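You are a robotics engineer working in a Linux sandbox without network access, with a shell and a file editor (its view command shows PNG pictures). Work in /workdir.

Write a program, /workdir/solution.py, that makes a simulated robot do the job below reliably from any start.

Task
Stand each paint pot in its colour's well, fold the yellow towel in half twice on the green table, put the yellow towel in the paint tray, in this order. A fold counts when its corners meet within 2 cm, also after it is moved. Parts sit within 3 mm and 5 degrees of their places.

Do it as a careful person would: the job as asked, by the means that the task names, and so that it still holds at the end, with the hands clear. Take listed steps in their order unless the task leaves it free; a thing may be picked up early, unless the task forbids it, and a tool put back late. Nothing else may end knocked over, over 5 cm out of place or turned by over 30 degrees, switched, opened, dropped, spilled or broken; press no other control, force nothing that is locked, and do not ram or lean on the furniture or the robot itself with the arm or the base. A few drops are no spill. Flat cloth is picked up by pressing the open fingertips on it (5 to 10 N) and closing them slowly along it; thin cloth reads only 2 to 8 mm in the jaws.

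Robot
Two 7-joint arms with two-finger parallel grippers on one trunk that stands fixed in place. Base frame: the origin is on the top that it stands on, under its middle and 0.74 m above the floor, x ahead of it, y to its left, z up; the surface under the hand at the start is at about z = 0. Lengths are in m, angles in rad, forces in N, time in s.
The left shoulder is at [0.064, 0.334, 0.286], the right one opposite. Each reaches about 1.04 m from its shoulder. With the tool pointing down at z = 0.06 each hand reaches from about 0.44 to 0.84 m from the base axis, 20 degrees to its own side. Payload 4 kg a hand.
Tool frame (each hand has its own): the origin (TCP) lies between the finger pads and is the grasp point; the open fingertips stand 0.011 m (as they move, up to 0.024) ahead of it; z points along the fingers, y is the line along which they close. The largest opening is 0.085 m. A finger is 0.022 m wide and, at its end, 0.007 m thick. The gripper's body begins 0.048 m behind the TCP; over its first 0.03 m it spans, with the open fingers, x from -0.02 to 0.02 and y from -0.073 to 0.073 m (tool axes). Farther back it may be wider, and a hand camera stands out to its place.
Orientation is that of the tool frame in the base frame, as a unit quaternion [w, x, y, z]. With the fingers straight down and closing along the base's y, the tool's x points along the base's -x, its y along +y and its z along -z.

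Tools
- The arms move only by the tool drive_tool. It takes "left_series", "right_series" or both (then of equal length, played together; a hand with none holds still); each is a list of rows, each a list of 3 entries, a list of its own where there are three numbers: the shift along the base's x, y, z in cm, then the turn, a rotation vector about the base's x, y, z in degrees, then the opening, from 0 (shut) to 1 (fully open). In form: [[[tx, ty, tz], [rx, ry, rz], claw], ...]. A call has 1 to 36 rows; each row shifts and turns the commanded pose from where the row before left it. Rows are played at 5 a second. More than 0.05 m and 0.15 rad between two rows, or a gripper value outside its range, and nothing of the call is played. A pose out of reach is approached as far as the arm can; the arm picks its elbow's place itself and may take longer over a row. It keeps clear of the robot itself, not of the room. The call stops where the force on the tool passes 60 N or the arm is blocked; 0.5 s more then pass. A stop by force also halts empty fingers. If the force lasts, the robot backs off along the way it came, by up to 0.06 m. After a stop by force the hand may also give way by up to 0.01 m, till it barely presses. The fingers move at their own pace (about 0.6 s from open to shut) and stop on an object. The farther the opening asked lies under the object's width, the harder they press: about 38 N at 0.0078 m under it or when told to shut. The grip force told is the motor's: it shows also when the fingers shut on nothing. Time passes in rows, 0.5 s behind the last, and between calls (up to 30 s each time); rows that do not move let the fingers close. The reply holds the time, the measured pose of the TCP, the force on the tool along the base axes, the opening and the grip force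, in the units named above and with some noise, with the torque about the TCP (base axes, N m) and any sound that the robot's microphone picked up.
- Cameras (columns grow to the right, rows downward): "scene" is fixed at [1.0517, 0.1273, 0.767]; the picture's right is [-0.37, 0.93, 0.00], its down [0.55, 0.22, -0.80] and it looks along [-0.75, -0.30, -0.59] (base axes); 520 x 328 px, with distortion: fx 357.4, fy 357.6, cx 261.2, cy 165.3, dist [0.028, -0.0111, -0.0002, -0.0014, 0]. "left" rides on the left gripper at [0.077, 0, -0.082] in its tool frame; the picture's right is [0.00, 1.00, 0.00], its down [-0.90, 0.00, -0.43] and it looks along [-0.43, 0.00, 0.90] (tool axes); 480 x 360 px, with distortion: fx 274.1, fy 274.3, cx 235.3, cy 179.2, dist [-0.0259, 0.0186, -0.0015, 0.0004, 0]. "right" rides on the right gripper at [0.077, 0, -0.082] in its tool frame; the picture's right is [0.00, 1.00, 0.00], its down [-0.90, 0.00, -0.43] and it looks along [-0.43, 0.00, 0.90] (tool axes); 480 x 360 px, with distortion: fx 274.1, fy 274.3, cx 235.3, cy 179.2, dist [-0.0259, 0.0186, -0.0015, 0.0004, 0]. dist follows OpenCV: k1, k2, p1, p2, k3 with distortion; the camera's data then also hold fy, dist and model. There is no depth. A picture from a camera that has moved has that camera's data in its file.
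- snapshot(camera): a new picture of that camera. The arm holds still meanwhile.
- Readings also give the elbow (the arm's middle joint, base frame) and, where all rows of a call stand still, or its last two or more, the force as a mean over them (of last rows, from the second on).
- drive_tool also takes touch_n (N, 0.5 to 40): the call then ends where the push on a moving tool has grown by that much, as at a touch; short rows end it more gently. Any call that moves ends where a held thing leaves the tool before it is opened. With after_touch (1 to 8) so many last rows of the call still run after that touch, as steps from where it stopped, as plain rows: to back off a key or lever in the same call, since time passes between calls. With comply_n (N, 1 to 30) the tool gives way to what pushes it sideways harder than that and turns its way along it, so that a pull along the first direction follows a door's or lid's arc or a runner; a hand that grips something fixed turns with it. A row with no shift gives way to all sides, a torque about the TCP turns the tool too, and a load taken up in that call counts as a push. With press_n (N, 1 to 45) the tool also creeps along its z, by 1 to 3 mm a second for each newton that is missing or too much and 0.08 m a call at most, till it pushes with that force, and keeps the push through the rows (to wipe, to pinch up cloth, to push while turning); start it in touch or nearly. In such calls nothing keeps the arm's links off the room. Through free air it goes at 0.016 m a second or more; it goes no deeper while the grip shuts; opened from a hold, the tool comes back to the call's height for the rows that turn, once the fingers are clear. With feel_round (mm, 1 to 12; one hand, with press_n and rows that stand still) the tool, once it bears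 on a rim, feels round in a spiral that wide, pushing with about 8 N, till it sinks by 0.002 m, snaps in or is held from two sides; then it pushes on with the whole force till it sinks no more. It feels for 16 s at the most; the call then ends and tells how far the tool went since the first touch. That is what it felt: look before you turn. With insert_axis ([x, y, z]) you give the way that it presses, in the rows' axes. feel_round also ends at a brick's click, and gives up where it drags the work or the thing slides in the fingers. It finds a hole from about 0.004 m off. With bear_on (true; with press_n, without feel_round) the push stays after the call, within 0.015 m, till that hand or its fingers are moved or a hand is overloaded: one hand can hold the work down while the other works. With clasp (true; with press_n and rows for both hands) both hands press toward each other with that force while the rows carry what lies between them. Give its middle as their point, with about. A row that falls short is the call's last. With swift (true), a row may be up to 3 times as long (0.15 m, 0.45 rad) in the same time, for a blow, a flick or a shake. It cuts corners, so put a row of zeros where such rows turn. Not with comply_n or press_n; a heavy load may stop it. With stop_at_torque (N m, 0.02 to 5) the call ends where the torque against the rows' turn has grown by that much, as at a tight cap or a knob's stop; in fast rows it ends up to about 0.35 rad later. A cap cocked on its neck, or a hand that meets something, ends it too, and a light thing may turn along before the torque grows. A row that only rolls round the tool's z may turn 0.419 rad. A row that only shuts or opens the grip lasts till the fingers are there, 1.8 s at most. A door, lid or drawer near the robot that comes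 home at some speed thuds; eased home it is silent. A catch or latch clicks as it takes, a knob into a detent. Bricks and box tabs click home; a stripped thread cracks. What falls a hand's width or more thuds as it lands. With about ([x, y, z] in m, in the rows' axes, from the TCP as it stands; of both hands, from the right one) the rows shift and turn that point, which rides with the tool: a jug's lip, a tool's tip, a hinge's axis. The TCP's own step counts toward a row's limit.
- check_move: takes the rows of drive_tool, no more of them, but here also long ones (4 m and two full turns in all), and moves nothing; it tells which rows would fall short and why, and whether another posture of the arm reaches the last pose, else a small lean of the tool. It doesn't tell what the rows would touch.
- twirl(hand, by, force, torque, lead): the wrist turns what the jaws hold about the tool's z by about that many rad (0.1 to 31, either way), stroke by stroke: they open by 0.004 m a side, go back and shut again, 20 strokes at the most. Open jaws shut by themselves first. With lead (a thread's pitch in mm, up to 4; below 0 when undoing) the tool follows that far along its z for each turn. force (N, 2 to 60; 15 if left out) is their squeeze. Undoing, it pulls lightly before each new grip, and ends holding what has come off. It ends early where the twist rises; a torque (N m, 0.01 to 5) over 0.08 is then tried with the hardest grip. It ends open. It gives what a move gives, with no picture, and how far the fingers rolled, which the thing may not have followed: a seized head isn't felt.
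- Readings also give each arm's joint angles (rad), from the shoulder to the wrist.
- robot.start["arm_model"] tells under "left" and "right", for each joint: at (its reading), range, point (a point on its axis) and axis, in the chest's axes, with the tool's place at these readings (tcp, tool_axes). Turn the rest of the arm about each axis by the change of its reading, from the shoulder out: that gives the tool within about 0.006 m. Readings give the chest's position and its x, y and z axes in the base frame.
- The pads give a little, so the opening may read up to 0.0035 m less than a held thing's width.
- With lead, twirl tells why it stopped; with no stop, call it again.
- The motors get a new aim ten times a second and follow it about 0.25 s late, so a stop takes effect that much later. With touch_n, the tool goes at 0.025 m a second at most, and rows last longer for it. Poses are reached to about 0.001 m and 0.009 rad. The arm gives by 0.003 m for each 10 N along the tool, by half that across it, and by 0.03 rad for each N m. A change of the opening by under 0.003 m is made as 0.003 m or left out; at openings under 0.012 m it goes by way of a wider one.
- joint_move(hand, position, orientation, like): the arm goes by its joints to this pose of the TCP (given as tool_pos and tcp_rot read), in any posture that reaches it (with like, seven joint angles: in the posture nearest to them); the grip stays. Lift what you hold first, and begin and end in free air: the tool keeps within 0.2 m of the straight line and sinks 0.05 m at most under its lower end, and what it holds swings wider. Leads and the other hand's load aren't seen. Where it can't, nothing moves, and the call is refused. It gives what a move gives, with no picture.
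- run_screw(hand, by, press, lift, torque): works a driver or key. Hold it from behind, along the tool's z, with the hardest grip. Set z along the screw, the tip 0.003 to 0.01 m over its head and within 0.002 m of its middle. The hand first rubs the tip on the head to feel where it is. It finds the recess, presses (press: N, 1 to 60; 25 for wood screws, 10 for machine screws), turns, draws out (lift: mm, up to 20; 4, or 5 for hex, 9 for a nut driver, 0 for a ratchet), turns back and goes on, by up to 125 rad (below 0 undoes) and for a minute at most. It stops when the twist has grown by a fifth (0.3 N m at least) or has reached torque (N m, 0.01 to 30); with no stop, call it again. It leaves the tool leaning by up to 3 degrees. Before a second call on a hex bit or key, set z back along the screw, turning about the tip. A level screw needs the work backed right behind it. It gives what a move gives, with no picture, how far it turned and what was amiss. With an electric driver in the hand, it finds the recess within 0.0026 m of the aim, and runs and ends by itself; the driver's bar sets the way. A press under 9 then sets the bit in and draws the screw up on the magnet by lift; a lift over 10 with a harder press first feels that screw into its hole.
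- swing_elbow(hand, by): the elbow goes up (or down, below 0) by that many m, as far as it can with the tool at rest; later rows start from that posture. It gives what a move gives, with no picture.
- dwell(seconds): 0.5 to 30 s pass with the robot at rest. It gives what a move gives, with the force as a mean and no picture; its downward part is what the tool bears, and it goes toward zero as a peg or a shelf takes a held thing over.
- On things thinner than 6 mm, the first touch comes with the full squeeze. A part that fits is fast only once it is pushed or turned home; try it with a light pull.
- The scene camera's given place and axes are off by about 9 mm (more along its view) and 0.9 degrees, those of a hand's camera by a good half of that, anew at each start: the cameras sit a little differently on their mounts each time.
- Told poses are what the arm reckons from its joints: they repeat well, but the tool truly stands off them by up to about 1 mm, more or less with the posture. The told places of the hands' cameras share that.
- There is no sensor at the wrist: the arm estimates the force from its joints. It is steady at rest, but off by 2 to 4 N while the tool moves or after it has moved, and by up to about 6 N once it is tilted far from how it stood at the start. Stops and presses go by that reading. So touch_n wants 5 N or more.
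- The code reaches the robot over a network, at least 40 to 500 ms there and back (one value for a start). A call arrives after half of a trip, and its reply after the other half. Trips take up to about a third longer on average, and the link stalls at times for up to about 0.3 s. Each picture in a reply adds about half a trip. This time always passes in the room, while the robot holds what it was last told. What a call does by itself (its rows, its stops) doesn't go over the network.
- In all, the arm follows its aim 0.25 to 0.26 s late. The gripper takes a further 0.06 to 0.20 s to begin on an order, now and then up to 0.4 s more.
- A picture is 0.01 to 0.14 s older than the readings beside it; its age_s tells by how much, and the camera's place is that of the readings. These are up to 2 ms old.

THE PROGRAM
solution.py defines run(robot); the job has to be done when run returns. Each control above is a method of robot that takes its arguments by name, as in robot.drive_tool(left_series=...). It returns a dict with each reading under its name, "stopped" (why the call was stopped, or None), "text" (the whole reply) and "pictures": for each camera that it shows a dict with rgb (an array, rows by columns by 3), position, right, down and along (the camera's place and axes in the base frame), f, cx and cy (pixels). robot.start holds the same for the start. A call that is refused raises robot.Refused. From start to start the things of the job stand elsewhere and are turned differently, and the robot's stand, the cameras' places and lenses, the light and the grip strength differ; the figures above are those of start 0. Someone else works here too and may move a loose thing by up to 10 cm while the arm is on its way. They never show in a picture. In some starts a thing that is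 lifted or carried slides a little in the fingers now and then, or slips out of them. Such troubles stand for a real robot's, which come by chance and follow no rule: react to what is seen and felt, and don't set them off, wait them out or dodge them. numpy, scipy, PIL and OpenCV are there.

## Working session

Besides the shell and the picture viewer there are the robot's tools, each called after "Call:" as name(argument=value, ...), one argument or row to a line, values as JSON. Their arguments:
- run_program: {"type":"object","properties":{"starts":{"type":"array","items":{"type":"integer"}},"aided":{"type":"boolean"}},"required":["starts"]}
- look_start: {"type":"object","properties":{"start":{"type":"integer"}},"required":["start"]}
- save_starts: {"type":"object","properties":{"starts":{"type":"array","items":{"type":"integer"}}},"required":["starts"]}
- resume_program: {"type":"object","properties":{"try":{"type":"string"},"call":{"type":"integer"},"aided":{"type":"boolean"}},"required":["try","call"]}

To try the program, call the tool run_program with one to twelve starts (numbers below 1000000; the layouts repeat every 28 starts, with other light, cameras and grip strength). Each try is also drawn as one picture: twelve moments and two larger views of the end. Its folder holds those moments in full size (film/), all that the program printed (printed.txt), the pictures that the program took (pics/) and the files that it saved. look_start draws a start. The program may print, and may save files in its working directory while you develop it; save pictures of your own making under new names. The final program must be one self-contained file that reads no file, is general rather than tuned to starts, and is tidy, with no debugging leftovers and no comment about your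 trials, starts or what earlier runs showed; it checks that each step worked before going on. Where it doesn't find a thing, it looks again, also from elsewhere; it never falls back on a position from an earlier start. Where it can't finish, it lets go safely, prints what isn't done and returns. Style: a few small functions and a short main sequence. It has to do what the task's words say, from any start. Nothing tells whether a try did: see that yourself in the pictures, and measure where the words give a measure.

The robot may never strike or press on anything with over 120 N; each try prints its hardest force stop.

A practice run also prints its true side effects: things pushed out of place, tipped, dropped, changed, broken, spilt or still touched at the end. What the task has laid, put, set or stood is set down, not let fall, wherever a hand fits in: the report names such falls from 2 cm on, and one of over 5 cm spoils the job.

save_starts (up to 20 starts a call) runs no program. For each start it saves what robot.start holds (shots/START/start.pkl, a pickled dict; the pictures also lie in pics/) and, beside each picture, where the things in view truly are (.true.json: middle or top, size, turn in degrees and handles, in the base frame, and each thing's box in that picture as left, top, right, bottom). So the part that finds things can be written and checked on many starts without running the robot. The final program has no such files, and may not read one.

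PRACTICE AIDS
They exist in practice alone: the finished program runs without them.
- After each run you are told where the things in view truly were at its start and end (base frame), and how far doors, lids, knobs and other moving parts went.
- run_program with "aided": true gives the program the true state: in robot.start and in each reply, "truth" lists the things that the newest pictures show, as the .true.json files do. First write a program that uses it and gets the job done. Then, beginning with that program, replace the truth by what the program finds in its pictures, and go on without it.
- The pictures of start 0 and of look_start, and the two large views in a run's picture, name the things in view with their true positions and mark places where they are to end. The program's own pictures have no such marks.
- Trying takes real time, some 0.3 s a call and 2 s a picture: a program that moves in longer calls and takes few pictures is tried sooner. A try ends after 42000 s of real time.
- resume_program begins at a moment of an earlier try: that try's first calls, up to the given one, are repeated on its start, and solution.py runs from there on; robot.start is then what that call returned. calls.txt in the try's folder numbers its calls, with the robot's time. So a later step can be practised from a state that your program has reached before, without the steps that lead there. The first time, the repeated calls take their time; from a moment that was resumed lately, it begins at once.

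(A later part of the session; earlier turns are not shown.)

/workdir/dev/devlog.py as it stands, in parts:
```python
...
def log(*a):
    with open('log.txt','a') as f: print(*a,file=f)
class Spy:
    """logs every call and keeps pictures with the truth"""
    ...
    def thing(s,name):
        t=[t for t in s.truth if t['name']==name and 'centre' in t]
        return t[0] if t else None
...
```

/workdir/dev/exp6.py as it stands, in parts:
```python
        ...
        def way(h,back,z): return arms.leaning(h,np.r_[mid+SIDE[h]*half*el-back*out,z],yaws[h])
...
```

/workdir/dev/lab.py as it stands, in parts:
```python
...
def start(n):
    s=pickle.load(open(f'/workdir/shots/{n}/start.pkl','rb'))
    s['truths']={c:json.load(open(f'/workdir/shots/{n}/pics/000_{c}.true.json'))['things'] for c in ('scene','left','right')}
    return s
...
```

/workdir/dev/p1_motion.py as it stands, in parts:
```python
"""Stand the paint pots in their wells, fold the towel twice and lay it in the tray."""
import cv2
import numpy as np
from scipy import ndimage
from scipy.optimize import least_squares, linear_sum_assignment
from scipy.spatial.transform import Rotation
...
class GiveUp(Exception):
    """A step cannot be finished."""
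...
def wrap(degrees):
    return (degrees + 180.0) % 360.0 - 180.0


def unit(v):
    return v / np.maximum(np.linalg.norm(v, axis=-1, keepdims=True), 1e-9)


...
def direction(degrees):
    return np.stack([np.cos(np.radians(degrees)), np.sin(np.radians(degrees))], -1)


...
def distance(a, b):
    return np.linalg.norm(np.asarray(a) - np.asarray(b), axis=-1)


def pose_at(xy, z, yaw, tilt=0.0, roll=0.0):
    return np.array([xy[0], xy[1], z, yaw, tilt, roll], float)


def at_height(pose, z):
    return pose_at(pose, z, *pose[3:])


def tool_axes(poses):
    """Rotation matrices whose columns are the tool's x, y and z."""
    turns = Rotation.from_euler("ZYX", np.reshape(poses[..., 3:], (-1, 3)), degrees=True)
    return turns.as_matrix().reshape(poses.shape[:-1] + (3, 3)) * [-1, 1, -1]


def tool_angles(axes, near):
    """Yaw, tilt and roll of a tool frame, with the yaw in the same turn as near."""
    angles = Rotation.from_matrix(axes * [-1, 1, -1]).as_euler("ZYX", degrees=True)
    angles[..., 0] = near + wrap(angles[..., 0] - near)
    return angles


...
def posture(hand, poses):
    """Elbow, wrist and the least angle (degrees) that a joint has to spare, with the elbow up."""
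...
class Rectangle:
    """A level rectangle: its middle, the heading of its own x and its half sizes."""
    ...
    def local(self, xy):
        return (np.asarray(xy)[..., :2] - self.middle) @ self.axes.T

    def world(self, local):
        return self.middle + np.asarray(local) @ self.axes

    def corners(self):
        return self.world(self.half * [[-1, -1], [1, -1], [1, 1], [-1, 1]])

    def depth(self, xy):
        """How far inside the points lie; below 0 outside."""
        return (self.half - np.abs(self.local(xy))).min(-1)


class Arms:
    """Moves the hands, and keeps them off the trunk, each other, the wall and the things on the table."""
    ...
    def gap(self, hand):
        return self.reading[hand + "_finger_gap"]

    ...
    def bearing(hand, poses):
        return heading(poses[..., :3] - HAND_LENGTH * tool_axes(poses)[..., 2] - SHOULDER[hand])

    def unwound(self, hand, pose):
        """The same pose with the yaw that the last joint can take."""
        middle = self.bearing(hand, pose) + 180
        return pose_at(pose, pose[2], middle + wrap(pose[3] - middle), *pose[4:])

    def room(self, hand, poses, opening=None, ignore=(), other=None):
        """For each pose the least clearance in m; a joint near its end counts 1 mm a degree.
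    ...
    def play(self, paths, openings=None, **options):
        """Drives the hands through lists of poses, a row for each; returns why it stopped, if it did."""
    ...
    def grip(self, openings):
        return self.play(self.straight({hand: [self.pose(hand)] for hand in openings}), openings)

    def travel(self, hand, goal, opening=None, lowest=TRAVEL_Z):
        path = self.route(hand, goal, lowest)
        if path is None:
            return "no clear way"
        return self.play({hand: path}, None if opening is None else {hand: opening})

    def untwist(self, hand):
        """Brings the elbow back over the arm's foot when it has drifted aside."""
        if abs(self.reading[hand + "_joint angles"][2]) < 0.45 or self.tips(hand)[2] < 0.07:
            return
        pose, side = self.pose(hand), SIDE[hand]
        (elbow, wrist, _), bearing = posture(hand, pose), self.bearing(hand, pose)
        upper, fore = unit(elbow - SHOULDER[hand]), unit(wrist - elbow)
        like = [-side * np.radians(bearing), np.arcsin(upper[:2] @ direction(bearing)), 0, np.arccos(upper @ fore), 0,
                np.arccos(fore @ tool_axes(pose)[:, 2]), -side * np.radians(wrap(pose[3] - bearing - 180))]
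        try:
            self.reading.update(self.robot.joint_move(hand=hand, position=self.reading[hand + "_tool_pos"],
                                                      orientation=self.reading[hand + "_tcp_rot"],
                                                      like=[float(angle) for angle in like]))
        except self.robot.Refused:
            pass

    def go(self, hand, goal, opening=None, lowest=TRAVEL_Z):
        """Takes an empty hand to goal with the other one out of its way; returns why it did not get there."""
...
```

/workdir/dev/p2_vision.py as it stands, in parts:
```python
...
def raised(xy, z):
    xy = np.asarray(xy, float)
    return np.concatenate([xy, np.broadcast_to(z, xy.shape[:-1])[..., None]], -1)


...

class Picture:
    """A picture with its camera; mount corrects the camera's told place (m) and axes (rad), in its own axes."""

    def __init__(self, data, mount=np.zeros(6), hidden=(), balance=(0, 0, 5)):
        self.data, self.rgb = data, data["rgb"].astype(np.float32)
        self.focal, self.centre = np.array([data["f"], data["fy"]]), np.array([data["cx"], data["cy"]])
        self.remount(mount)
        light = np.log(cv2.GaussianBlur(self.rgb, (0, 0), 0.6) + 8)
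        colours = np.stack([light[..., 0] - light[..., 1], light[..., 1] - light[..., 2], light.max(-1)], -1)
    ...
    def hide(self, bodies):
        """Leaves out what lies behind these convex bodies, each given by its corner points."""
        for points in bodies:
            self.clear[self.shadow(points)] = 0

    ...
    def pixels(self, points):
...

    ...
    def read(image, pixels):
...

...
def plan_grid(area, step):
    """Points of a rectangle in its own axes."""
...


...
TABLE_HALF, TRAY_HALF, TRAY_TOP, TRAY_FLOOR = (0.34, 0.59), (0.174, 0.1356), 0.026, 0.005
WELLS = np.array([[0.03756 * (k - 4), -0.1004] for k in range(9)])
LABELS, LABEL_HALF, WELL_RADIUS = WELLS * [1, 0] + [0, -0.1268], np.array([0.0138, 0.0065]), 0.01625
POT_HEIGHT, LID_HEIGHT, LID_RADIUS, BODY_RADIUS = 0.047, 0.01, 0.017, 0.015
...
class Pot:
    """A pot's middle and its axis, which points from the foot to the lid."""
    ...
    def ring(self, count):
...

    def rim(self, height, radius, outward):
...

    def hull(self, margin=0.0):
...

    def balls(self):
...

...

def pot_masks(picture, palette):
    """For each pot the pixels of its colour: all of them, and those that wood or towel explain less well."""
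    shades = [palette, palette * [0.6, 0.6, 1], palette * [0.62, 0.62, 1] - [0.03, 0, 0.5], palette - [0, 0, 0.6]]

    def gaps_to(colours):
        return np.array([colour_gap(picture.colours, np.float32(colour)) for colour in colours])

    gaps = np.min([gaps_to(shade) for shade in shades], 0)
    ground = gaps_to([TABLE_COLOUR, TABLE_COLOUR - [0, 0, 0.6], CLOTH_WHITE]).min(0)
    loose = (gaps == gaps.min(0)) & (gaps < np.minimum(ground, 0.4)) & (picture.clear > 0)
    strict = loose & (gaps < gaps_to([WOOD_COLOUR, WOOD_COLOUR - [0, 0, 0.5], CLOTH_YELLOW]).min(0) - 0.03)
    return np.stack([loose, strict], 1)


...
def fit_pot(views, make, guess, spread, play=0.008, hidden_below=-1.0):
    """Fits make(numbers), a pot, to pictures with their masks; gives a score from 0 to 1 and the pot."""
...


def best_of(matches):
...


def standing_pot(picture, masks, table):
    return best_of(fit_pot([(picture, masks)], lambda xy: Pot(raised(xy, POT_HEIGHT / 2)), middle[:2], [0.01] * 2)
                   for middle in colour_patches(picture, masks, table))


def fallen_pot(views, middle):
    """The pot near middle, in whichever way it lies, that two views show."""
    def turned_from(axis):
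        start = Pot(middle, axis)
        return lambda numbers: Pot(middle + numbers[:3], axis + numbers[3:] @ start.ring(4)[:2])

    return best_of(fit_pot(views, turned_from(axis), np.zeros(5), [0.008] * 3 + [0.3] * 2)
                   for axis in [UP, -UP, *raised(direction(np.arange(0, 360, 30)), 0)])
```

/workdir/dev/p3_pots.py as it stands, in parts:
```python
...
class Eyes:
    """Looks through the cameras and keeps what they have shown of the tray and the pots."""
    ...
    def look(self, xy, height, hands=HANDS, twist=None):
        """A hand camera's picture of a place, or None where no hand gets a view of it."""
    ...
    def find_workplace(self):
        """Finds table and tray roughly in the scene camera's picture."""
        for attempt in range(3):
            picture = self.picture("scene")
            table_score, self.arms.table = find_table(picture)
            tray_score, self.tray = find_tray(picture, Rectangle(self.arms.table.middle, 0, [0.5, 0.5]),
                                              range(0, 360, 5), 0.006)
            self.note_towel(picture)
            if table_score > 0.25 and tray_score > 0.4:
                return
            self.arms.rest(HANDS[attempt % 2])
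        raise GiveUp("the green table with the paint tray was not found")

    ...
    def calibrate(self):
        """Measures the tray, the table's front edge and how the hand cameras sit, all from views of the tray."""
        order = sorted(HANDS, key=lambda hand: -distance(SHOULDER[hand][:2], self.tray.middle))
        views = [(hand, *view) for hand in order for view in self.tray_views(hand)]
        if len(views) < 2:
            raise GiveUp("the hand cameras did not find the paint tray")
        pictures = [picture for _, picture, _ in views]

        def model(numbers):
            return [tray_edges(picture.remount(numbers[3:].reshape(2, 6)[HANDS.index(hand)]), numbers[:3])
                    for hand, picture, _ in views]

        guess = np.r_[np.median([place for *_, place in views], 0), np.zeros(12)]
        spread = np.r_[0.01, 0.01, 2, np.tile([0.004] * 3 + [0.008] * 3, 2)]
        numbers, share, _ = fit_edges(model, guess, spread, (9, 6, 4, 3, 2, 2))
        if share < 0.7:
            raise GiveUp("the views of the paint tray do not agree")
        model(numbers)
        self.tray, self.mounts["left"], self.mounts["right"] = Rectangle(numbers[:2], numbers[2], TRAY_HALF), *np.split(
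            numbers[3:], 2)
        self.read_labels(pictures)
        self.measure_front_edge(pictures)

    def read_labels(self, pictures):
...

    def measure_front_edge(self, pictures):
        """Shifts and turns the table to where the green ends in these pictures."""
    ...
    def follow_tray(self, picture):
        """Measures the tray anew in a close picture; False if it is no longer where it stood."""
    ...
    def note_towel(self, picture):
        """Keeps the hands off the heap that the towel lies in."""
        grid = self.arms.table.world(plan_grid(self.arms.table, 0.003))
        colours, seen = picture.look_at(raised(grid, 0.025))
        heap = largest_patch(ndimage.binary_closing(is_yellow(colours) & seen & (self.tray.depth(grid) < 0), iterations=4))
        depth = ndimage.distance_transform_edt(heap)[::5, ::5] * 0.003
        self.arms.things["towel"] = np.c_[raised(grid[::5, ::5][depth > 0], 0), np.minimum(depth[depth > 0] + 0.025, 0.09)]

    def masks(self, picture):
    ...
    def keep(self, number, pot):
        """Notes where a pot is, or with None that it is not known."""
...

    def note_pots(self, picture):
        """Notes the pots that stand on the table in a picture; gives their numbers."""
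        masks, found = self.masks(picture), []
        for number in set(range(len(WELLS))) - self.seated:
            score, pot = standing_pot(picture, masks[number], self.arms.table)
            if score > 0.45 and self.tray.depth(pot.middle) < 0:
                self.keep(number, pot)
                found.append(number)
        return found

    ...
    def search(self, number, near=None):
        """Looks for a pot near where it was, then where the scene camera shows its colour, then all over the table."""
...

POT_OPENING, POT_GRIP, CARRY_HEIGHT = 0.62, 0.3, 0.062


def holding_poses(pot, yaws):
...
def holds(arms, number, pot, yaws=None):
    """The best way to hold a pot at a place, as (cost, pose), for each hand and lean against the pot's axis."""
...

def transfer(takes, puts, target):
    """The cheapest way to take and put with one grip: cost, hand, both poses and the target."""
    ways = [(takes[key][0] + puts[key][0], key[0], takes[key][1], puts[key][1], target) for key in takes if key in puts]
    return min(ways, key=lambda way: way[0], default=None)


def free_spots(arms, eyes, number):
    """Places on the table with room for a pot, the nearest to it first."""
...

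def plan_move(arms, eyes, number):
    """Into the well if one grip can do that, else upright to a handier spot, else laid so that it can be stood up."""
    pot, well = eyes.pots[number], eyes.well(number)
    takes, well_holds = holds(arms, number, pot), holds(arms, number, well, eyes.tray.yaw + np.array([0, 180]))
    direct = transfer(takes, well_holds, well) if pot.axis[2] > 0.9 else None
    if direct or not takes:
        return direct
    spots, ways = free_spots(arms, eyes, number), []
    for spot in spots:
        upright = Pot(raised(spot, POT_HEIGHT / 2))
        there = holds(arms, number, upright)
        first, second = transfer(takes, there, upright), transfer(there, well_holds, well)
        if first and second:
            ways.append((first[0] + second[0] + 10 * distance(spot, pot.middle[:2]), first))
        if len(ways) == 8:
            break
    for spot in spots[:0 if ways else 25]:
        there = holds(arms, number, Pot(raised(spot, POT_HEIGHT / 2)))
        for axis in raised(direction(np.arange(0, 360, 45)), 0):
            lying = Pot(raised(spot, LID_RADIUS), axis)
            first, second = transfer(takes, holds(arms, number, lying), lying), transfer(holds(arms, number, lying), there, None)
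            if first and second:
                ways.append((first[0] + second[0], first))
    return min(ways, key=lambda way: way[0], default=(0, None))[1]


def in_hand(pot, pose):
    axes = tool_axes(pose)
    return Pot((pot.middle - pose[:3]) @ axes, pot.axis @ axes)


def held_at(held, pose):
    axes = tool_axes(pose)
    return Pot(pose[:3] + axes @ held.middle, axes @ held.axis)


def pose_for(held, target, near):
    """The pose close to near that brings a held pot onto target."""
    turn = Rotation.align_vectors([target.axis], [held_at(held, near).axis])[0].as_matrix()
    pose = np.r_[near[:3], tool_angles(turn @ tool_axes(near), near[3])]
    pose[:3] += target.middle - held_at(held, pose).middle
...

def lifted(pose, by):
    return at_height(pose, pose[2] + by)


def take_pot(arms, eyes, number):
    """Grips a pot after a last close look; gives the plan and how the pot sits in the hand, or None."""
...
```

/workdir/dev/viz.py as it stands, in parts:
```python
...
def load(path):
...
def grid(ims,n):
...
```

```bash
cd /workdir; python3 - <<'E'
s=open('dev/p1_motion.py').read()
s=s.replace('''    def unwound(self, hand, pose):
        """The same pose with the yaw that the last joint can take."""
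''','''    def twist(self, hand, poses):
        """How far the last joint is turned from its middle."""
        return wrap(poses[..., 3] - self.bearing(hand, poses) - 180)

    def unwound(self, hand, pose):
        """The same pose with the yaw that the last joint can take."""
''')
s=s.replace('''        middle = self.bearing(hand, pose) + 180
        return pose_at(pose, pose[2], middle + wrap(pose[3] - middle), *pose[4:])
''','''        return pose_at(pose, pose[2], self.bearing(hand, pose) + 180 + self.twist(hand, pose), *pose[4:])
''')
s=s.replace("-side * np.radians(wrap(pose[3] - bearing - 180))]","-side * np.radians(self.twist(hand, pose))]")
s=s.replace('''    def corners(self):''','''    def place(self):
        return np.r_[self.middle, self.yaw]

    def corners(self):''')
s=s.replace('''def tool_axes(poses):''','''def lifted(pose, by):
    return at_height(pose, pose[2] + by)


def tool_axes(poses):''')
open('dev/p1_motion.py','w').write(s)

s=open('dev/p2_vision.py').read()
s=s.replace('''class Picture:''','''def is_yellow(colours):
    return (colours[..., 0] > -0.11) & (colours[..., 1] > 0.4)


def largest_patch(mask):
    labels, _ = ndimage.label(mask)
    return ndimage.binary_fill_holes(labels == 1 + np.argmax(np.bincount(labels.ravel(), minlength=2)[1:]))


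def crossing(eye_a, a, eye_b, b):
    """By how much two lines of sight miss each other, and the point between them."""
    rays = unit(np.array([a - eye_a, b - eye_b]))
    lengths = np.linalg.lstsq(np.c_[rays[0], -rays[1]], eye_b - eye_a, rcond=1e-2)[0]
    ends = np.array([eye_a, eye_b]) + lengths[:, None] * rays
    return distance(*ends), ends.mean(0)


class Picture:''',1)
s=s.replace("def fallen_pot(views, middle):","def fallen_pot(views, middle):")
open('dev/p2_vision.py','w').write(s)

s=open('dev/p3_pots.py').read()
a=s.index("def plan_move(")
s=s[:a]+'''def plan_move(arms, eyes, number):
    """Into the well if one grip can do that, else upright to a handier spot, else laid so that it can be stood up."""
    pot, well = eyes.pots[number], eyes.well(number)
    takes, at_well = holds(arms, number, pot), holds(arms, number, well, eyes.tray.yaw + np.array([0, 180]))
    direct = transfer(takes, at_well, well) if pot.axis[2] > 0.9 else None
    if direct or not takes:
        return direct

    def by_way_of(stops, onward):
        ways = []
        for stop in stops:
            there = holds(arms, number, stop)
            first = transfer(takes, there, stop)
            second = first and transfer(there, onward(stop), None)
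            if second:
                ways.append(first._replace(cost=first.cost + second.cost + 10 * distance(stop.middle, pot.middle)))
            if len(ways) == 8:
                break
        return min(ways, key=lambda way: way.cost, default=None)

    spots = free_spots(arms, eyes, number)
    return by_way_of((upright(spot) for spot in spots), lambda stop: at_well) or by_way_of(
        (Pot(raised(spot, LID_RADIUS), axis) for spot in spots[:20] for axis in raised(direction(np.r_[:360:45]), 0)),
        lambda stop: holds(arms, number, upright(stop.middle[:2])))


def in_hand(pot, pose):
    axes = tool_axes(pose)
    return Pot((pot.middle - pose[:3]) @ axes, pot.axis @ axes)


def held_at(held, pose):
    axes = tool_axes(pose)
    return Pot(pose[:3] + axes @ held.middle, axes @ held.axis)


def pose_for(held, target, near):
    """The pose close to near that brings a held pot onto target."""
    turn = Rotation.align_vectors([target.axis], [held_at(held, near).axis])[0].as_matrix()
    pose = np.r_[near[:3], tool_angles(turn @ tool_axes(near), near[3])]
    pose[:3] += target.middle - held_at(held, pose).middle
    return pose


def measure_held(view, held, pose):
    """How the pot sits in the hand now; it may have slid or turned between the pads."""
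    lid, down = held.rim(POT_HEIGHT - LID_HEIGHT / 2, 0, 0), -tool_axes(pose)[2]

    def slid(numbers):
        turn = Rotation.from_rotvec([0, numbers[3], 0]).as_matrix()
        return held_at(Pot(lid + turn @ (held.middle - lid) + numbers[:3], turn @ held.axis), pose)

    score, pot = fit_pot([view], slid, np.zeros(4), [0.0007, 0.0007, 0.0007, 0.01], 0.002)
    other_score, other = best_of(fit_pot([view], slid, np.r_[drop * down, turn], [0.004, 0.001, 0.004, 0.15], 0.004)
                                 for drop in (0, 0.005, 0.01) for turn in (0, -0.25, 0.25))
    return in_hand(other if other_score > 1.2 * score else pot, pose)


def holding_pot(arms, hand):
    return 0.0275 < arms.gap(hand) < 0.038


def let_go(arms, hand):
    arms.load.pop(hand, None)
    arms.grip({hand: POT_OPENING})
    arms.move(hand, lifted(arms.pose(hand), CARRY_HEIGHT), step=0.03)


def reach_pot(arms, eyes, number):
    """Brings an open hand over a pot and makes sure that it is there; gives the planned move, or None."""
    for _ in range(4):
        if number not in eyes.pots:
            eyes.search(number)
        move = plan_move(arms, eyes, number) if number in eyes.pots else None
        if move is None or arms.go(move.hand, lifted(move.take, CARRY_HEIGHT), POT_OPENING, 0.12):
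            return None
        expected, eyes.hand = eyes.pots[number].middle, move.hand
        if not eyes.confirm(number, eyes.picture(move.hand)):
            eyes.search(number, expected[:2])
            continue
        shift = eyes.pots[number].middle - expected
        move.take[:3] += shift
        if np.linalg.norm(shift) < 0.015 and arms.room(move.hand, move.take, ignore=[number])[0] > -0.002:
            return move
    return None


def lower_pot(arms, hand, goal, height):
    """Lines the pot up at a height over goal and lowers it till it touches; True if it came all the way down."""
    arms.move(hand, lifted(goal, height + 0.02), lifted(goal, height + 0.001), step=0.03)
    arms.move(hand, lifted(goal, height))
    arms.move(hand, lifted(goal, -0.003), step=0.005, touch_n=6)
    return arms.pose(hand)[2] - goal[2] < 0.007


def put_pot(arms, eyes, number, move, held):
    """Carries the held pot to the move's target and sets it down; False if it is not there in the end."""
    hand, target = move.hand, move.target
    into_well = eyes.tray.depth(target.middle) > 0
    hovers = [lifted(move.put, CARRY_HEIGHT) + np.r_[aside * into_well * eyes.tray.axes[1], 0, 0, 0, 0]
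              for aside in (0.055, -0.055, 0)]
    hover = next((pose for pose in hovers if arms.room(hand, pose)[0] > 0), hovers[-1])
    for attempt in range(3):
        if arms.travel(hand, hover, lowest=hover[2]) or not holding_pot(arms, hand):
            return False
        picture = eyes.picture(hand)
        held = measure_held((picture, eyes.masks(picture)[number]), held, arms.pose(hand))
        picture.hide([held_at(held, arms.pose(hand)).hull(0.003)])
        if into_well:
            if not eyes.follow_tray(picture):
                return False
            target = eyes.well(number)
        goal = pose_for(held, target, move.put)
        down = lower_pot(arms, hand, goal, TRAY_TOP if into_well else 0.01)
        if into_well and attempt and not down and holding_pot(arms, hand):
            arms.play({hand: np.array([arms.pose(hand)] * 3)}, press_n=8, feel_round=3, insert_axis=[0, 0, -1])
            down = arms.pose(hand)[2] - goal[2] < 0.007
        if down and holding_pot(arms, hand):
            let_go(arms, hand)
            eyes.keep(number, target)
            if into_well:
                eyes.check_seated([number], eyes.picture(hand))
            return number in eyes.seated or not into_well
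    return False


def move_pot(arms, eyes, number):
    """Moves a pot one step towards its well; False if that did not work."""
    move = reach_pot(arms, eyes, number)
    if move is None:
        return False
    hand, pot = move.hand, eyes.pots[number]
    arms.move(hand, lifted(move.take, 0.03), step=0.02)
    arms.move(hand, move.take, step=0.005, touch_n=10)
    if distance(arms.pose(hand)[:3], move.take[:3]) < 0.006:
        arms.grip({hand: POT_GRIP})
    taken_at = arms.pose(hand)
    if holding_pot(arms, hand):
        held = in_hand(pot, taken_at)
        held.middle[1] = held.axis[1] = 0
        arms.load[hand] = held.balls()
        eyes.keep(number, None)
        if put_pot(arms, eyes, number, move, held):
            return True
    astray = holding_pot(arms, hand)
    if astray and not arms.travel(hand, lifted(taken_at, 0.03), lowest=taken_at[2] + CARRY_HEIGHT):
        lower_pot(arms, hand, taken_at, 0.01)
    let_go(arms, hand)
    near = arms.pose(hand)[:2]
    if astray:
        eyes.survey()
    eyes.search(number, near)
    return False


def fill_wells(arms, eyes):
    """Stands every pot in its well, starting at the robot's end of the row."""
    effort = np.zeros(len(WELLS))
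    while True:
        waiting = [number for number in range(len(WELLS)) if number not in eyes.seated]
        if not waiting:
            picture = eyes.look(eyes.tray.world([0, -0.08]), 0.36)
            if picture is None or eyes.check_seated(range(len(WELLS)), picture):
                return
            effort += 0.5
            continue
        number = min(waiting, key=lambda k: int(effort[k]))
        if effort[number] >= 4:
            raise GiveUp(f"{len(waiting)} of the pots could not be stood in their wells")
        effort[number] += 0.15 if move_pot(arms, eyes, number) else 0.5
'''
s=s.replace('''def transfer(takes, puts, target):
    """The cheapest way to take and put with one grip: cost, hand, both poses and the target."""
    ways = [(takes[key][0] + puts[key][0], key[0], takes[key][1], puts[key][1], target) for key in takes if key in puts]
    return min(ways, key=lambda way: way[0], default=None)
''','''def transfer(takes, puts, target):
    """The cheapest move that takes and puts with the same grip."""
    return min((Move(takes[key][0] + puts[key][0], key[0], takes[key][1], puts[key][1], target)
                for key in takes if key in puts), key=lambda move: move.cost, default=None)
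''')
s=s.replace('''POT_OPENING, POT_GRIP, CARRY_HEIGHT = 0.62, 0.3, 0.062
''','''POT_OPENING, POT_GRIP, CARRY_HEIGHT = 0.62, 0.3, 0.062
Move = namedtuple("Move", "cost hand take put target")
''')
s=s.replace('''        depth = ndimage.distance_transform_edt(heap)[::5, ::5] * 0.003
        self.arms.things["towel"] = np.c_[raised(grid[::5, ::5][depth > 0], 0), np.minimum(depth[depth > 0] + 0.025, 0.09)]
''','''        depth = ndimage.distance_transform_edt(heap)[::8, ::8] * 0.003
        radii = np.minimum(0.02 + 0.7 * depth[depth > 0], 0.085)
        self.arms.things["towel"] = np.c_[raised(grid[::8, ::8][depth > 0], 0), radii]
''')
s=s.replace('''        self.read_labels(pictures)
        self.measure_front_edge(pictures)
''','''        if self.palette is None:
            self.read_labels(pictures)
        self.measure_front_edge(pictures)

    def survey(self):
        """Finds table, tray and towel, and the pots that are in view meanwhile."""
        self.find_workplace()
        self.calibrate()
        heap = self.arms.things["towel"]
        picture = self.look(heap[:, :2].mean(0), 0.4) if len(heap) else None
        if picture is not None:
            self.note_towel(picture)
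            self.note_pots(picture)
''')
s=s.replace('''        for number in set(range(len(WELLS))) - self.seated:
            score''','''        for number in set(range(len(WELLS))) - self.seated - self.fallen():
            score''')
s=s.replace('''    def note_pots(self, picture):''','''    def fallen(self):
        """The known pots that do not stand on the table."""
        return {number for number, pot in self.pots.items() if pot.axis[2] < 0.95 or self.tray.depth(pot.middle) > 0
                or pot.middle[2] > POT_HEIGHT / 2 + 0.006}

    def confirm(self, number, picture):
        """True if a close picture shows the pot, which is then measured in it with its neighbours."""
        if number in self.note_pots(picture):
            return True
        pot = self.pots[number]
        score, moved = fit_pot([(picture, self.masks(picture)[number])],
                               lambda shift: Pot(pot.middle + raised(shift, 0), pot.axis), [0, 0], [0.004] * 2, 0.005)
        self.keep(number, moved)
        return score > 0.35

    def check_seated(self, numbers, picture):
        """Counts these pots as seated where a picture shows them in their wells; True if all are."""
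        self.seated.update(numbers)
        masks, clear = self.masks(picture), picture.clear.copy()
        self.follow_tray(picture)
        for number in numbers:
            picture.clear, well = clear.copy(), self.well(number)
            score, pot = fit_pot([(picture, masks[number])], lambda shift: Pot(well.middle + raised(shift, 0)), [0, 0],
                                 [0.004] * 2, 0.004, POT_HEIGHT)
            self.keep(number, well)
            if score < 0.25 or distance(pot.middle, well.middle) > 0.003:
                self.seated.remove(number)
                self.keep(number, None)
        return self.seated.issuperset(numbers)

    def note_pots(self, picture):''')
open('dev/p3_pots.py','w').write(s)

s=open('dev/p2_vision.py').read()
s=s.replace('''def pot_masks(''','''def upright(xy):
    return Pot(raised(xy, POT_HEIGHT / 2))


def pot_masks(''').replace("lambda xy: Pot(raised(xy, POT_HEIGHT / 2)), middle[:2], [0.01] * 2)","upright, middle[:2], [0.01] * 2)")
open('dev/p2_vision.py','w').write(s)
s=open('dev/p1_motion.py').read()
s=s.replace('import cv2\n','from collections import namedtuple\n\nimport cv2\n').replace("least_squares, linear_sum_assignment","least_squares")
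open('dev/p1_motion.py','w').write(s)
E
cat dev/fake.py | head -80
```

```text
"""kinematic stand-in for the robot: catches crashes and illegal rows before a real run"""
import sys,pickle,json,numpy as np,os,importlib.util
from scipy.spatial.transform import Rotation as Rot
class Fake:
    class Refused(Exception): pass
    def __init__(s,n,mod):
        s.m=mod; s.start=pickle.load(open(f'/workdir/shots/{n}/start.pkl','rb')); s.truth=json.load(open(f'/workdir/shots/{n}/pics/000_scene.true.json'))['things']
        s.start['truth']=s.truth; s.r={k:v for k,v in s.start.items() if k not in('pictures','arm_model')}; s.rows=0
    def drive_tool(s,**kw):
        for h in ('left','right'):
            if h+'_series' not in kw: continue
            rows=kw[h+'_series']; assert 1<=len(rows)<=36; s.r['clock']+=len(rows)*0.2/len([k for k in kw if 'series' in k])
            p=np.array(s.r[h+'_tool_pos']);w,x,y,z=s.r[h+'_tcp_rot'];R=Rot.from_quat([x,y,z,w])
            for t,r,g in rows:
                assert np.linalg.norm(t)<=5 and np.linalg.norm(np.radians(r))<=0.15 and 0<=g<=1,(t,r,g)
                p=p+np.array(t)/100;R=Rot.from_rotvec(r,degrees=True)*R
            p[2]=max(p[2],0.024)
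            x,y,z,w=R.as_quat();s.r[h+'_tool_pos']=p.round(4).tolist();s.r[h+'_tcp_rot']=[w,x,y,z];s.r[h+'_finger_gap']=max(g*0.085,0.0024)
            yaw,tilt,roll=Rot.from_matrix(R.as_matrix()*[-1,1,-1]).as_euler('ZYX',degrees=True);pose=np.r_[p,yaw,tilt,roll]
            q=list(s.r[h+'_joint angles']);q[6]=np.radians(s.m.wrap(yaw-s.m.Arms.bearing(h,pose)-180))*(1 if h=='right' else -1);s.r[h+'_joint angles']=q
            s.r[h+'_elbow']=s.m.posture(h,pose)[0].tolist()
        s.r['clock']+=0.7
        return dict(s.r,pictures={})
    def snapshot(s,camera): return dict(stopped=None,pictures=s.start['pictures'],truth=s.truth)
    def dwell(s,seconds): return dict(s.r,pictures={})
if __name__=='__main__':
    for n in sys.argv[1:]:
        d=f'/tmp/fake_start{n}'; os.system(f'rm -rf {d}; mkdir -p {d}'); os.chdir(d)
        spec=importlib.util.spec_from_file_location('sol','/workdir/solution.py');mod=importlib.util.module_from_spec(spec);spec.loader.exec_module(mod)
        f=Fake(int(n)%28,mod); mod.run(f); print(n,'clock',f.r['clock'])
```

```bash
cd /workdir; cat > dev/fakep.py <<'E'
"""kinematic stand-in with a crude renderer and pots that can be carried"""
import sys,pickle,json,numpy as np,os,importlib.util,cv2,time
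from scipy.spatial.transform import Rotation as Rot
NAMES='black green teal blue purple pink red orange yellow'.split()
RGB=np.array([[60,62,68],[90,175,70],[50,190,200],[55,90,200],[150,70,185],[245,165,205],[215,60,60],[245,135,60],[240,210,45]],float)
class Fake:
    class Refused(Exception): pass
    def __init__(s,n,m,seed=0):
        s.m=m; s.start=pickle.load(open(f'/workdir/shots/{n}/start.pkl','rb')); s.truth0=json.load(open(f'/workdir/shots/{n}/pics/000_scene.true.json'))['things']
        s.r={k:v for k,v in s.start.items() if k not in('pictures','arm_model')}; s.rng=np.random.default_rng(seed+n)
        tr=[t for t in s.truth0 if t['name']=='paint tray' and 'centre' in t][0]; s.tray=m.Rectangle(tr['centre'][:2],tr['yaw']-90,m.TRAY_HALF); s.table=m.Rectangle(s.tray.world([-.135,-.31]),s.tray.yaw,m.TABLE_HALF)
        s.pots={NAMES.index(t['name'].split()[0]):m.upright(t['centre'][:2]) for t in s.truth0 if 'pot' in t['name']}; s.held={}
        s.heap=np.array([t for t in s.truth0 if 'towel' in t['name']][0]['centre'])
        for k in range(9):
            if k not in s.pots: print('no truth for',k); s.pots[k]=m.upright(s.table.world([0.25,-0.5+0.05*k]))
        s.mount={c:np.r_[s.rng.normal(0,0.003,3),s.rng.normal(0,0.005,3)] for c in('left','right','scene')}; s.start['truth']=s.truth(); s.drop=DROP; s.pics=0
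    def truth(s): return [t for t in s.truth0 if 'pot' not in t['name']]+[dict(name=NAMES[k]+' paint pot',centre=p.middle.round(4).tolist(),tilt=round(np.degrees(np.arccos(min(p.axis[2],1))))) for k,p in s.pots.items()]
    def pose(s,h):
        w,x,y,z=s.r[h+'_tcp_rot']; return np.r_[s.r[h+'_tool_pos'],s.m.tool_angles(Rot.from_quat([x,y,z,w]).as_matrix(),0)]
    def drive_tool(s,**kw):
        m=s.m; s.r['stopped']=None
        for h in ('left','right'):
            if h+'_series' not in kw: continue
            rows=kw[h+'_series']; assert 1<=len(rows)<=36; s.r['clock']+=len(rows)*0.2/len([k for k in kw if 'series' in k])
            p=np.array(s.r[h+'_tool_pos']);w,x,y,z=s.r[h+'_tcp_rot'];R=Rot.from_quat([x,y,z,w])
            for i,(t,r,g) in enumerate(rows):
                assert np.linalg.norm(t)<=5 and np.linalg.norm(np.radians(r))<=0.15 and 0<=g<=1,(t,r,g)
                p=p+np.array(t)/100;R=Rot.from_rotvec(r,degrees=True)*R
                x,y,z,w=R.as_quat();s.r[h+'_tool_pos']=p.round(4).tolist();s.r[h+'_tcp_rot']=[w,x,y,z]; pose=s.pose(h)
                if h in s.held:
                    k,held=s.held[h]; s.pots[k]=m.held_at(held,pose); slip=len(rows)>6 and p[2]>0.1 and i>3 and s.rng.random()<s.drop
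                    if slip:
                        a=m.raised(m.direction(s.rng.uniform(0,360)),0); s.pots[k]=m.Pot(m.raised(p[:2]+s.rng.normal(0,.02,2),0.017),a); del s.held[h]; s.r['stopped']='the held thing left the tool'; print('DROP',k,s.pots[k].middle,a); break
                    if g>0.42:
                        P=s.pots[k]; P.middle[2]-=P.hull()[:,2].min()-(0.005 if s.tray.depth(P.middle)>0 else 0); del s.held[h]
                elif g<0.38 and s.r[h+'_finger_gap']>0.034:
                    for k,P in s.pots.items():
                        if np.linalg.norm(P.rim(0.042,0,0)-p)<0.025: s.held[h]=(k,m.in_hand(P,pose)); s.held[h][1].middle[1]=0
                s.r[h+'_finger_gap']=0.032 if h in s.held else max(g*0.085,0.0024)
            q=list(s.r[h+'_joint angles']);q[6]=np.radians(m.wrap(pose[3]-m.Arms.bearing(h,pose)-180))*(1 if h=='right' else -1);q[2]=0;s.r[h+'_joint angles']=q
            s.r[h+'_elbow']=m.posture(h,pose)[0].tolist()
        s.r['clock']+=0.7
        return dict(s.r,pictures={})
    def joint_move(s,hand,**kw): s.r[hand+'_joint angles']=list(s.r[hand+'_joint angles']); s.r[hand+'_joint angles'][2]=0; return dict(s.r)
    def snapshot(s,camera):
        m=s.m; d=dict(s.start['pictures'][camera]); s.pics+=1
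        if camera!='scene':
            pose=s.pose(camera); A=m.tool_axes(pose); d.update(position=pose[:3]+A@[0.077,0,-0.082],right=A@[0,1,0],down=A@m.unit(np.array([-.9026,0,-.4305])),along=A@m.unit(np.array([-.4305,0,.9026])))
        pic=m.Picture(d,s.mount[camera]); im=np.zeros_like(d['rgb']); im[:]=(60,55,52)
        def poly(P,c):
            P=P[(P-pic.position)@pic.axes[2]>0.02]
            if len(P)>2: cv2.fillConvexPoly(im,cv2.convexHull(np.int32(pic.pixels(P)*16)),tuple(map(float,c)),cv2.LINE_AA,4)
        G=m.plan_grid(s.table,0.01)
        for i in range(0,68,17):
            for j in range(0,118,20): poly(m.raised(s.table.world(G[i:i+18,j:j+21].reshape(-1,2)),0),(100,140,126))
        poly(np.vstack([m.raised(s.tray.corners(),z) for z in(0,0.026)]),(215,190,140)); ring=m.direction(np.arange(0,360,10))
        for k in range(9):
            poly(m.raised(s.tray.world(m.Rectangle(m.LABELS[k],0,m.LABEL_HALF).corners()),0.026),RGB[k]); poly(m.raised(s.tray.world(m.WELLS[k]+ring*m.WELL_RADIUS),0.026),(70,50,30))
        poly(np.vstack([m.raised(s.heap[:2]+0.085*ring,0),[[*s.heap[:2],0.08]]]),(200,180,85))
        for k,P in sorted(s.pots.items(),key=lambda a:-np.linalg.norm(a[1].middle-pic.position)):
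            R=P.ring(36); parts=[(np.vstack([P.rim(z,0.015,R) for z in((0.021 if abs(P.middle[2]-.0285)<.001 else 0),0.037)]),RGB[k]*0.5+35),(np.vstack([P.rim(z,0.017,R) for z in(0.037,0.047)]),RGB[k]*0.6)]
            up=(pic.position-P.middle)@P.axis
            for Q,c in parts[::1 if up>0.0135 else -1]: poly(Q,c)
            if up>0.0235: poly(P.rim(0.047,0.017,R),RGB[k])
            if up<-0.0235: poly(P.rim(0,0.015,R),RGB[k]*0.4+20)
        d['rgb']=cv2.GaussianBlur(im,(0,0),0.6)
        return dict(stopped=None,pictures={camera:d},truth=s.truth())
    def dwell(s,seconds): return dict(s.r,pictures={})
DROP=float(os.environ.get('DROP',0))
if __name__=='__main__':
    for n in sys.argv[1:]:
        d=f'/tmp/fake_start{n}'; os.system(f'rm -rf {d}; mkdir -p {d}'); os.chdir(d); t0=time.time()
        spec=importlib.util.spec_from_file_location('sol','/workdir/solution.py');mod=importlib.util.module_from_spec(spec);spec.loader.exec_module(mod)
        f=Fake(int(n)%28,mod); mod.run(f)
        print(n,'clock %.0f pics %d cpu %.0f'%(f.r['clock'],f.pics,time.time()-t0),'off',[round(1000*float(np.linalg.norm(f.tray.local(f.pots[k].middle)-mod.WELLS[k])),1) for k in range(9)],flush=True)
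E
cat > dev/hooks_pots.py <<'E'

NAMES='black green teal blue purple pink red orange yellow'.split()
SPY=None
def tpot(k):
    t=SPY.thing(NAMES[k]+' paint pot') if SPY.truth else None
    return None if t is None else np.r_[t['centre'],t['tilt']]
def hook(owner,name,after=None,before=None):
    f=owner[name] if isinstance(owner,dict) else getattr(owner,name)
    def g(*a,**k):
        if before: before(*a,**k)
        r=f(*a,**k)
        if after: after(r,*a,**k)
        return r
    owner.__setitem__(name,g) if isinstance(owner,dict) else setattr(owner,name,g)
def _cal(r,e):
    log('CAL tray',e.tray.place(),'table',e.arms.table.place(),'front',e.tray.local(e.arms.table.world([0.34,0])),'mounts',e.mounts['left'],e.mounts['right'],'\n',e.palette.round(2).tolist())
    pickle.dump(dict(mounts=e.mounts,palette=e.palette,tray=e.tray.place(),table=e.arms.table.place()),open('cal.pkl','wb'))
hook(Eyes,'calibrate',_cal)
hook(Eyes,'confirm',lambda r,e,k,p:log('CONFIRM',NAMES[k],r,e.pots[k].middle,e.pots[k].axis,'true',tpot(k)),lambda e,k,p:None)
hook(Eyes,'inspect',lambda r,e,k,xy:log('INSPECT',NAMES[k],xy,None if r is None else (r.middle,r.axis),'true',tpot(k)))
hook(Eyes,'search',None,lambda e,k,near=None:log('SEARCH',NAMES[k],near))
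hook(Eyes,'note_pots',lambda r,e,p:log('NOTED',[(NAMES[k],None if tpot(k) is None else round(1000*distance(tpot(k)[:2],e.pots[k].middle[:2]),1)) for k in r]))
hook(Eyes,'follow_tray',lambda r,e,p:log('TRAY',r,e.tray.place()))
hook(Eyes,'check_seated',lambda r,e,ks,p:log('SEATED',list(ks),r,sorted(e.seated)))
hook(globals(),'plan_move',lambda r,a,e,k:log('PLAN',NAMES[k],r and (round(r.cost,1),r.hand,r.take.round(3),r.put.round(3),r.target.axis)))
def _held(r,view,held,pose):
    log('HELD',held.middle,held.axis,'->',r.middle-held.middle,r.axis-held.axis); pickle.dump(dict(held=(held.middle,held.axis),pose=pose),open('held%03d.pkl'%SPY.n,'wb'))
hook(globals(),'measure_held',_held)
hook(globals(),'lower_pot',lambda r,a,h,goal,height:log('LOWER',r,goal,a.pose(h)-goal))
hook(globals(),'move_pot',lambda r,a,e,k:log('MOVED',NAMES[k],r,tpot(k),'t=%.0f'%a.reading['clock']))
_fit=fit_pot
def fit_pot(*a,**k):
    r=_fit(*a,**k)
    if len(a)>5: log('  seat score %.2f'%r[0],r[1].middle)
    return r
E
cat > dev/exp11.py <<'E'
DROPS={1:[2,6],9:[4],15:[1,7],5:[0,5],3:[8,3],24:[2]}.get(START,[])
_play=Arms.play
def play(self,paths,openings=None,**kw):
    h=list(paths)[0]
    if h in self.load and len(paths[h])>7 and self.now in DROPS:
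        DROPS.remove(self.now); k=int(len(paths[h])*self.random.uniform(0.3,0.95)); _play(self,{h:paths[h][:k]})
        self.move(h,self.pose(h)+[0,0,0,0,35 if self.pose(h)[4]<=0 else -35,0]); self.grip({h:0.62}); self.grip({h:0.3}); log('TEST DROP',self.pose(h)); return 'the held thing left the tool'
    return _play(self,paths,openings,**kw)
Arms.play=play
hook(globals(),'move_pot',None,lambda a,e,k:setattr(a,'now',k))
def run(robot):
    global SPY
    SPY=robot=Spy(robot); arms=Arms(robot); eyes=Eyes(arms)
    try:
        eyes.survey(); fill_wells(arms,eyes); print('done t=%.0f'%arms.reading['clock'])
    except GiveUp as e: log('GIVEUP',e); print(e)
E
cat dev/p1_motion.py dev/p2_vision.py dev/p3_pots.py dev/devlog.py dev/hooks_pots.py dev/exp11.py > solution.py; python3 dev/fakep.py 0 2>&1 | tail -20; grep -v '^\[' /tmp/fake_start0/log.txt | cut -c1-220 | head -60
```

```text
done t=244
0 clock 244 pics 38 cpu 19 off [1.2, 1.1, 1.2, 1.2, 1.2, 0.8, 1.2, 0.9, 0.6]
CAL tray [0.286  0.1102 0.0591] table [ 0.1518 -0.195   0.0732] front [ 0.2055 -0.305 ] mounts [-0.0004 -0.0015  0.0034  0.0028 -0.0045  0.0022] [ 0.0031  0.0018 -0.0007 -0.004  -0.0049  0.0002] 
 [[-0.019999999552965164, -0.07999999821186066, -0.6700000166893005], [-0.6200000047683716, 0.8500000238418579, 0.20999999344348907], [-1.2200000286102295, -0.05000000074505806, 0.3400000035762787], [-0.4399999976158142,
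NOTED [('black', np.float64(1.9)), ('green', np.float64(3.4)), ('purple', np.float64(2.2)), ('pink', np.float64(2.3)), ('orange', np.float64(1.7)), ('yellow', np.float64(2.1))]
PLAN black (np.float64(1.6), 'right', array([  0.401,  -0.378,   0.052, 165.   ,   0.   ,   0.   ]), array([  0.136,   0.01 ,   0.057, 180.059,   0.   ,   0.   ]), array([0., 0., 1.]))
NOTED [('black', np.float64(1.1)), ('purple', np.float64(1.5)), ('yellow', np.float64(1.6))]
CONFIRM black True [ 0.4021 -0.3798  0.0235] [0. 0. 1.] true [ 0.401  -0.38    0.0235  0.    ]
HELD [-0.      0.      0.0285] [ 0.  0. -1.] -> [ 0.0004 -0.0005 -0.0002] [ 0.0068 -0.      0.    ]
TRAY True [ 0.2864  0.1108 -0.0837]
LOWER True [  0.1354   0.0101   0.0568 180.0591   0.3897   0.    ] [ 0.0001  0.     -0.003  -0.0001  0.0003  0.0004]
TRAY True [ 0.2862  0.1104 -0.0821]
  seat score 0.78 [0.1354 0.0108 0.0285]
SEATED [0] True [0]
MOVED black True [0.1347 0.0101 0.0286 0.    ] t=70
PLAN green (np.float64(5.0), 'right', array([ -0.041,  -0.531,   0.052,  60.   , -12.   ,   0.   ]), array([  0.175,   0.01 ,   0.057, 179.918, -12.   ,   0.   ]), array([0., 0., 1.]))
NOTED [('green', np.float64(1.0))]
CONFIRM green True [-0.043  -0.531   0.0235] [0. 0. 1.] true [-0.043  -0.53    0.0235  0.    ]
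HELD [0.0039 0.     0.0281] [-0.2079  0.     -0.9781] -> [ 0.0003 -0.0006  0.0003] [ 0.0085  0.     -0.0018]
TRAY True [ 0.2863  0.1111 -0.0275]
LOWER True [  0.1751   0.0102   0.0571 179.9179 -11.5017   0.    ] [ 0.      0.     -0.003   0.0001  0.0005  0.0001]
TRAY True [ 0.2861  0.1106 -0.032 ]
  seat score 0.76 [0.1729 0.0108 0.0285]
SEATED [1] True [0, 1]
MOVED green True [0.1724 0.0102 0.0286 0.    ] t=93
SEARCH teal None
NOTED [('teal', np.float64(1.1)), ('blue', np.float64(1.7)), ('pink', np.float64(1.8)), ('red', np.float64(1.4)), ('orange', np.float64(1.6)), ('yellow', np.float64(2.1))]
PLAN teal (np.float64(3.3), 'right', array([  0.207,  -0.589,   0.052, 120.   , -12.   ,   0.   ]), array([  0.213,   0.01 ,   0.057, 179.968, -12.   ,   0.   ]), array([0., 0., 1.]))
NOTED [('teal', np.float64(1.0)), ('pink', np.float64(2.7)), ('red', np.float64(1.0))]
CONFIRM teal True [ 0.2059 -0.5865  0.0235] [0. 0. 1.] true [ 0.205  -0.586   0.0235  0.    ]
HELD [0.0038 0.     0.0281] [-0.2079  0.     -0.9781] -> [ 0.0003 -0.0006  0.0003] [ 0.0086  0.     -0.0018]
TRAY True [0.2857 0.1112 0.2077]
LOWER True [  0.2125   0.0099   0.0571 179.968  -11.4946   0.    ] [-0.      0.0001 -0.003   0.0004  0.0003 -0.0002]
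TRAY True [0.2858 0.1106 0.176 ]
  seat score 0.76 [0.2102 0.0106 0.0285]
SEATED [2] True [0, 1, 2]
MOVED teal True [0.2097 0.01   0.0286 1.    ] t=116
PLAN blue (np.float64(1.6), 'right', array([  0.372,  -0.724,   0.052, 135.   ,   0.   ,   0.   ]), array([  0.249,   0.01 ,   0.057, 180.176,   0.   ,   0.   ]), array([0., 0., 1.]))
NOTED [('blue', np.float64(1.1))]
CONFIRM blue True [ 0.375  -0.7253  0.0235] [0. 0. 1.] true [ 0.374  -0.725   0.0235  0.    ]
HELD [-0.0001  0.      0.0285] [-0.  0. -1.] -> [ 0.0003 -0.0006 -0.    ] [ 0.006 -0.     0.   ]
TRAY True [0.2861 0.1109 0.037 ]
LOWER True [  0.2482   0.0099   0.057  180.176    0.3419   0.    ] [ 0.     -0.     -0.003   0.0002 -0.0005 -0.0004]
TRAY True [0.2859 0.1104 0.116 ]
  seat score 0.78 [0.248  0.0106 0.0285]
SEATED [3] True [0, 1, 2, 3]
MOVED blue True [0.2473 0.0099 0.0286 0.    ] t=138
PLAN purple (np.float64(1.5), 'right', array([  0.463,  -0.481,   0.052, 165.   ,   0.   ,   0.   ]), array([  0.286,   0.01 ,   0.057, 180.116,   0.   ,   0.   ]), array([0., 0., 1.]))
NOTED [('purple', np.float64(1.1)), ('yellow', np.float64(1.7))]
CONFIRM purple True [ 0.4641 -0.4827  0.0235] [0. 0. 1.] true [ 0.463  -0.483   0.0235  0.    ]
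HELD [-0.      0.      0.0285] [ 0.  0. -1.] -> [ 0.0003 -0.0005 -0.    ] [ 0.0059 -0.      0.    ]
TRAY True [0.286  0.1108 0.095 ]
LOWER True [  0.2857   0.0099   0.057  180.116    0.3398   0.    ] [ 0.      0.     -0.003   0.0002 -0.0001  0.0003]
TRAY True [0.2859 0.1104 0.1272]
  seat score 0.73 [0.2855 0.0107 0.0285]
SEATED [4] True [0, 1, 2, 3, 4]
MOVED purple True [0.2849 0.0099 0.0286 0.    ] t=155
PLAN pink (np.float64(6.4), 'left', array([ 0.152, -0.449,  0.051, 60.   , 24.   ,  0.   ]), array([  0.32 ,   0.01 ,   0.056, 180.127,  24.   ,   0.   ]), array([0., 0., 1.]))
NOTED [('pink', np.float64(0.9))]
CONFIRM pink True [ 0.148  -0.4509  0.0235] [0. 0. 1.] true [ 0.148  -0.45    0.0235  0.    ]
HELD [-0.0075  0.      0.027 ] [ 0.4068  0.     -0.9135] -> [ 0.0004 -0.0006  0.0001] [0.0032 0.     0.0014]
TRAY True [0.2864 0.1107 0.0081]
```

```bash
cd /workdir; export OMP_NUM_THREADS=1 OPENBLAS_NUM_THREADS=1; (python3 dev/fakep.py $(seq 28 2 55) > /tmp/fa.txt 2>&1 &) ; timeout 570 python3 dev/fakep.py $(seq 29 2 55) > /tmp/fb.txt 2>&1; cat /tmp/fa.txt /tmp/fb.txt | grep -v '^done'
```

```text
28 clock 244 pics 38 cpu 19 off [1.2, 1.1, 1.2, 1.2, 1.2, 0.8, 1.2, 0.9, 0.6]
the hand cameras did not find the paint tray
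30 clock 47 pics 6 cpu 9 off [536.8, 636.9, 705.2, 391.5, 551.8, 666.0, 400.3, 765.6, 604.7]
the hand cameras did not find the paint tray
32 clock 47 pics 7 cpu 2 off [497.8, 703.9, 574.5, 520.9, 711.3, 572.8, 622.8, 364.8, 689.2]
34 clock 237 pics 40 cpu 24 off [1.4, 1.1, 1.2, 1.3, 1.3, 1.2, 1.3, 0.9, 0.7]
the hand cameras did not find the paint tray
36 clock 32 pics 7 cpu 2 off [440.7, 418.5, 413.8, 687.2, 666.4, 632.9, 694.6, 480.1, 559.8]
the hand cameras did not find the paint tray
38 clock 47 pics 7 cpu 2 off [763.3, 448.4, 643.2, 674.4, 566.4, 470.0, 478.7, 539.0, 636.9]
40 clock 226 pics 38 cpu 27 off [1.1, 0.9, 1.0, 0.8, 1.1, 0.7, 0.9, 0.7, 0.5]
the hand cameras did not find the paint tray
42 clock 46 pics 7 cpu 2 off [573.6, 593.8, 533.5, 744.4, 749.8, 599.6, 415.0, 482.1, 603.8]
the hand cameras did not find the paint tray
44 clock 47 pics 7 cpu 2 off [783.5, 734.0, 448.5, 486.0, 571.3, 470.4, 419.9, 373.7, 674.7]
the hand cameras did not find the paint tray
46 clock 36 pics 7 cpu 2 off [465.6, 362.4, 547.2, 659.3, 579.1, 411.8, 732.7, 619.1, 397.5]
the hand cameras did not find the paint tray
48 clock 45 pics 7 cpu 2 off [627.6, 435.3, 418.3, 446.0, 684.1, 559.7, 665.4, 596.5, 598.7]
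the hand cameras did not find the paint tray
29 clock 46 pics 7 cpu 3 off [737.2, 767.5, 590.6, 394.7, 746.7, 610.6, 683.2, 555.7, 444.8]
the hand cameras did not find the paint tray
31 clock 45 pics 7 cpu 2 off [612.1, 442.2, 435.7, 571.2, 614.3, 566.4, 605.7, 633.1, 497.6]
the hand cameras did not find the paint tray
33 clock 45 pics 7 cpu 2 off [506.5, 563.7, 401.1, 633.8, 621.4, 594.3, 669.9, 543.1, 661.0]
35 clock 225 pics 38 cpu 18 off [1.0, 1.1, 0.8, 1.0, 1.1, 1.0, 1.0, 0.7, 0.5]
the hand cameras did not find the paint tray
37 clock 47 pics 7 cpu 2 off [573.0, 442.3, 664.5, 720.9, 748.7, 583.2, 421.9, 639.7, 581.2]
the hand cameras did not find the paint tray
39 clock 50 pics 7 cpu 2 off [660.7, 544.1, 463.8, 426.2, 474.9, 662.2, 664.6, 579.9, 473.2]
41 clock 258 pics 38 cpu 18 off [1.1, 1.2, 1.1, 1.0, 1.1, 1.2, 1.2, 0.6, 0.6]
the hand cameras did not find the paint tray
43 clock 47 pics 7 cpu 2 off [661.0, 623.9, 599.9, 602.0, 660.7, 526.1, 531.0, 575.1, 459.3]
the hand cameras did not find the paint tray
45 clock 45 pics 7 cpu 2 off [700.7, 426.6, 703.5, 559.8, 570.3, 456.8, 417.7, 703.6, 485.6]
the hand cameras did not find the paint tray
47 clock 31 pics 7 cpu 2 off [523.5, 362.5, 562.1, 387.6, 581.1, 641.6, 469.8, 558.1, 553.9]
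the hand cameras did not find the paint tray
49 clock 32 pics 7 cpu 2 off [412.7, 564.9, 594.1, 677.3, 518.7, 427.0, 353.3, 632.2, 578.0]
the hand cameras did not find the paint tray
51 clock 32 pics 7 cpu 2 off [710.2, 570.2, 460.9, 622.5, 469.9, 693.7, 524.1, 374.3, 680.2]
53 clock 232 pics 36 cpu 18 off [1.0, 0.9, 0.9, 0.9, 0.6, 0.6, 0.9, 0.5, 0.5]
55 clock 244 pics 38 cpu 18 off [1.0, 1.0, 0.7, 1.1, 1.1, 1.1, 1.1, 0.8, 0.4]
```

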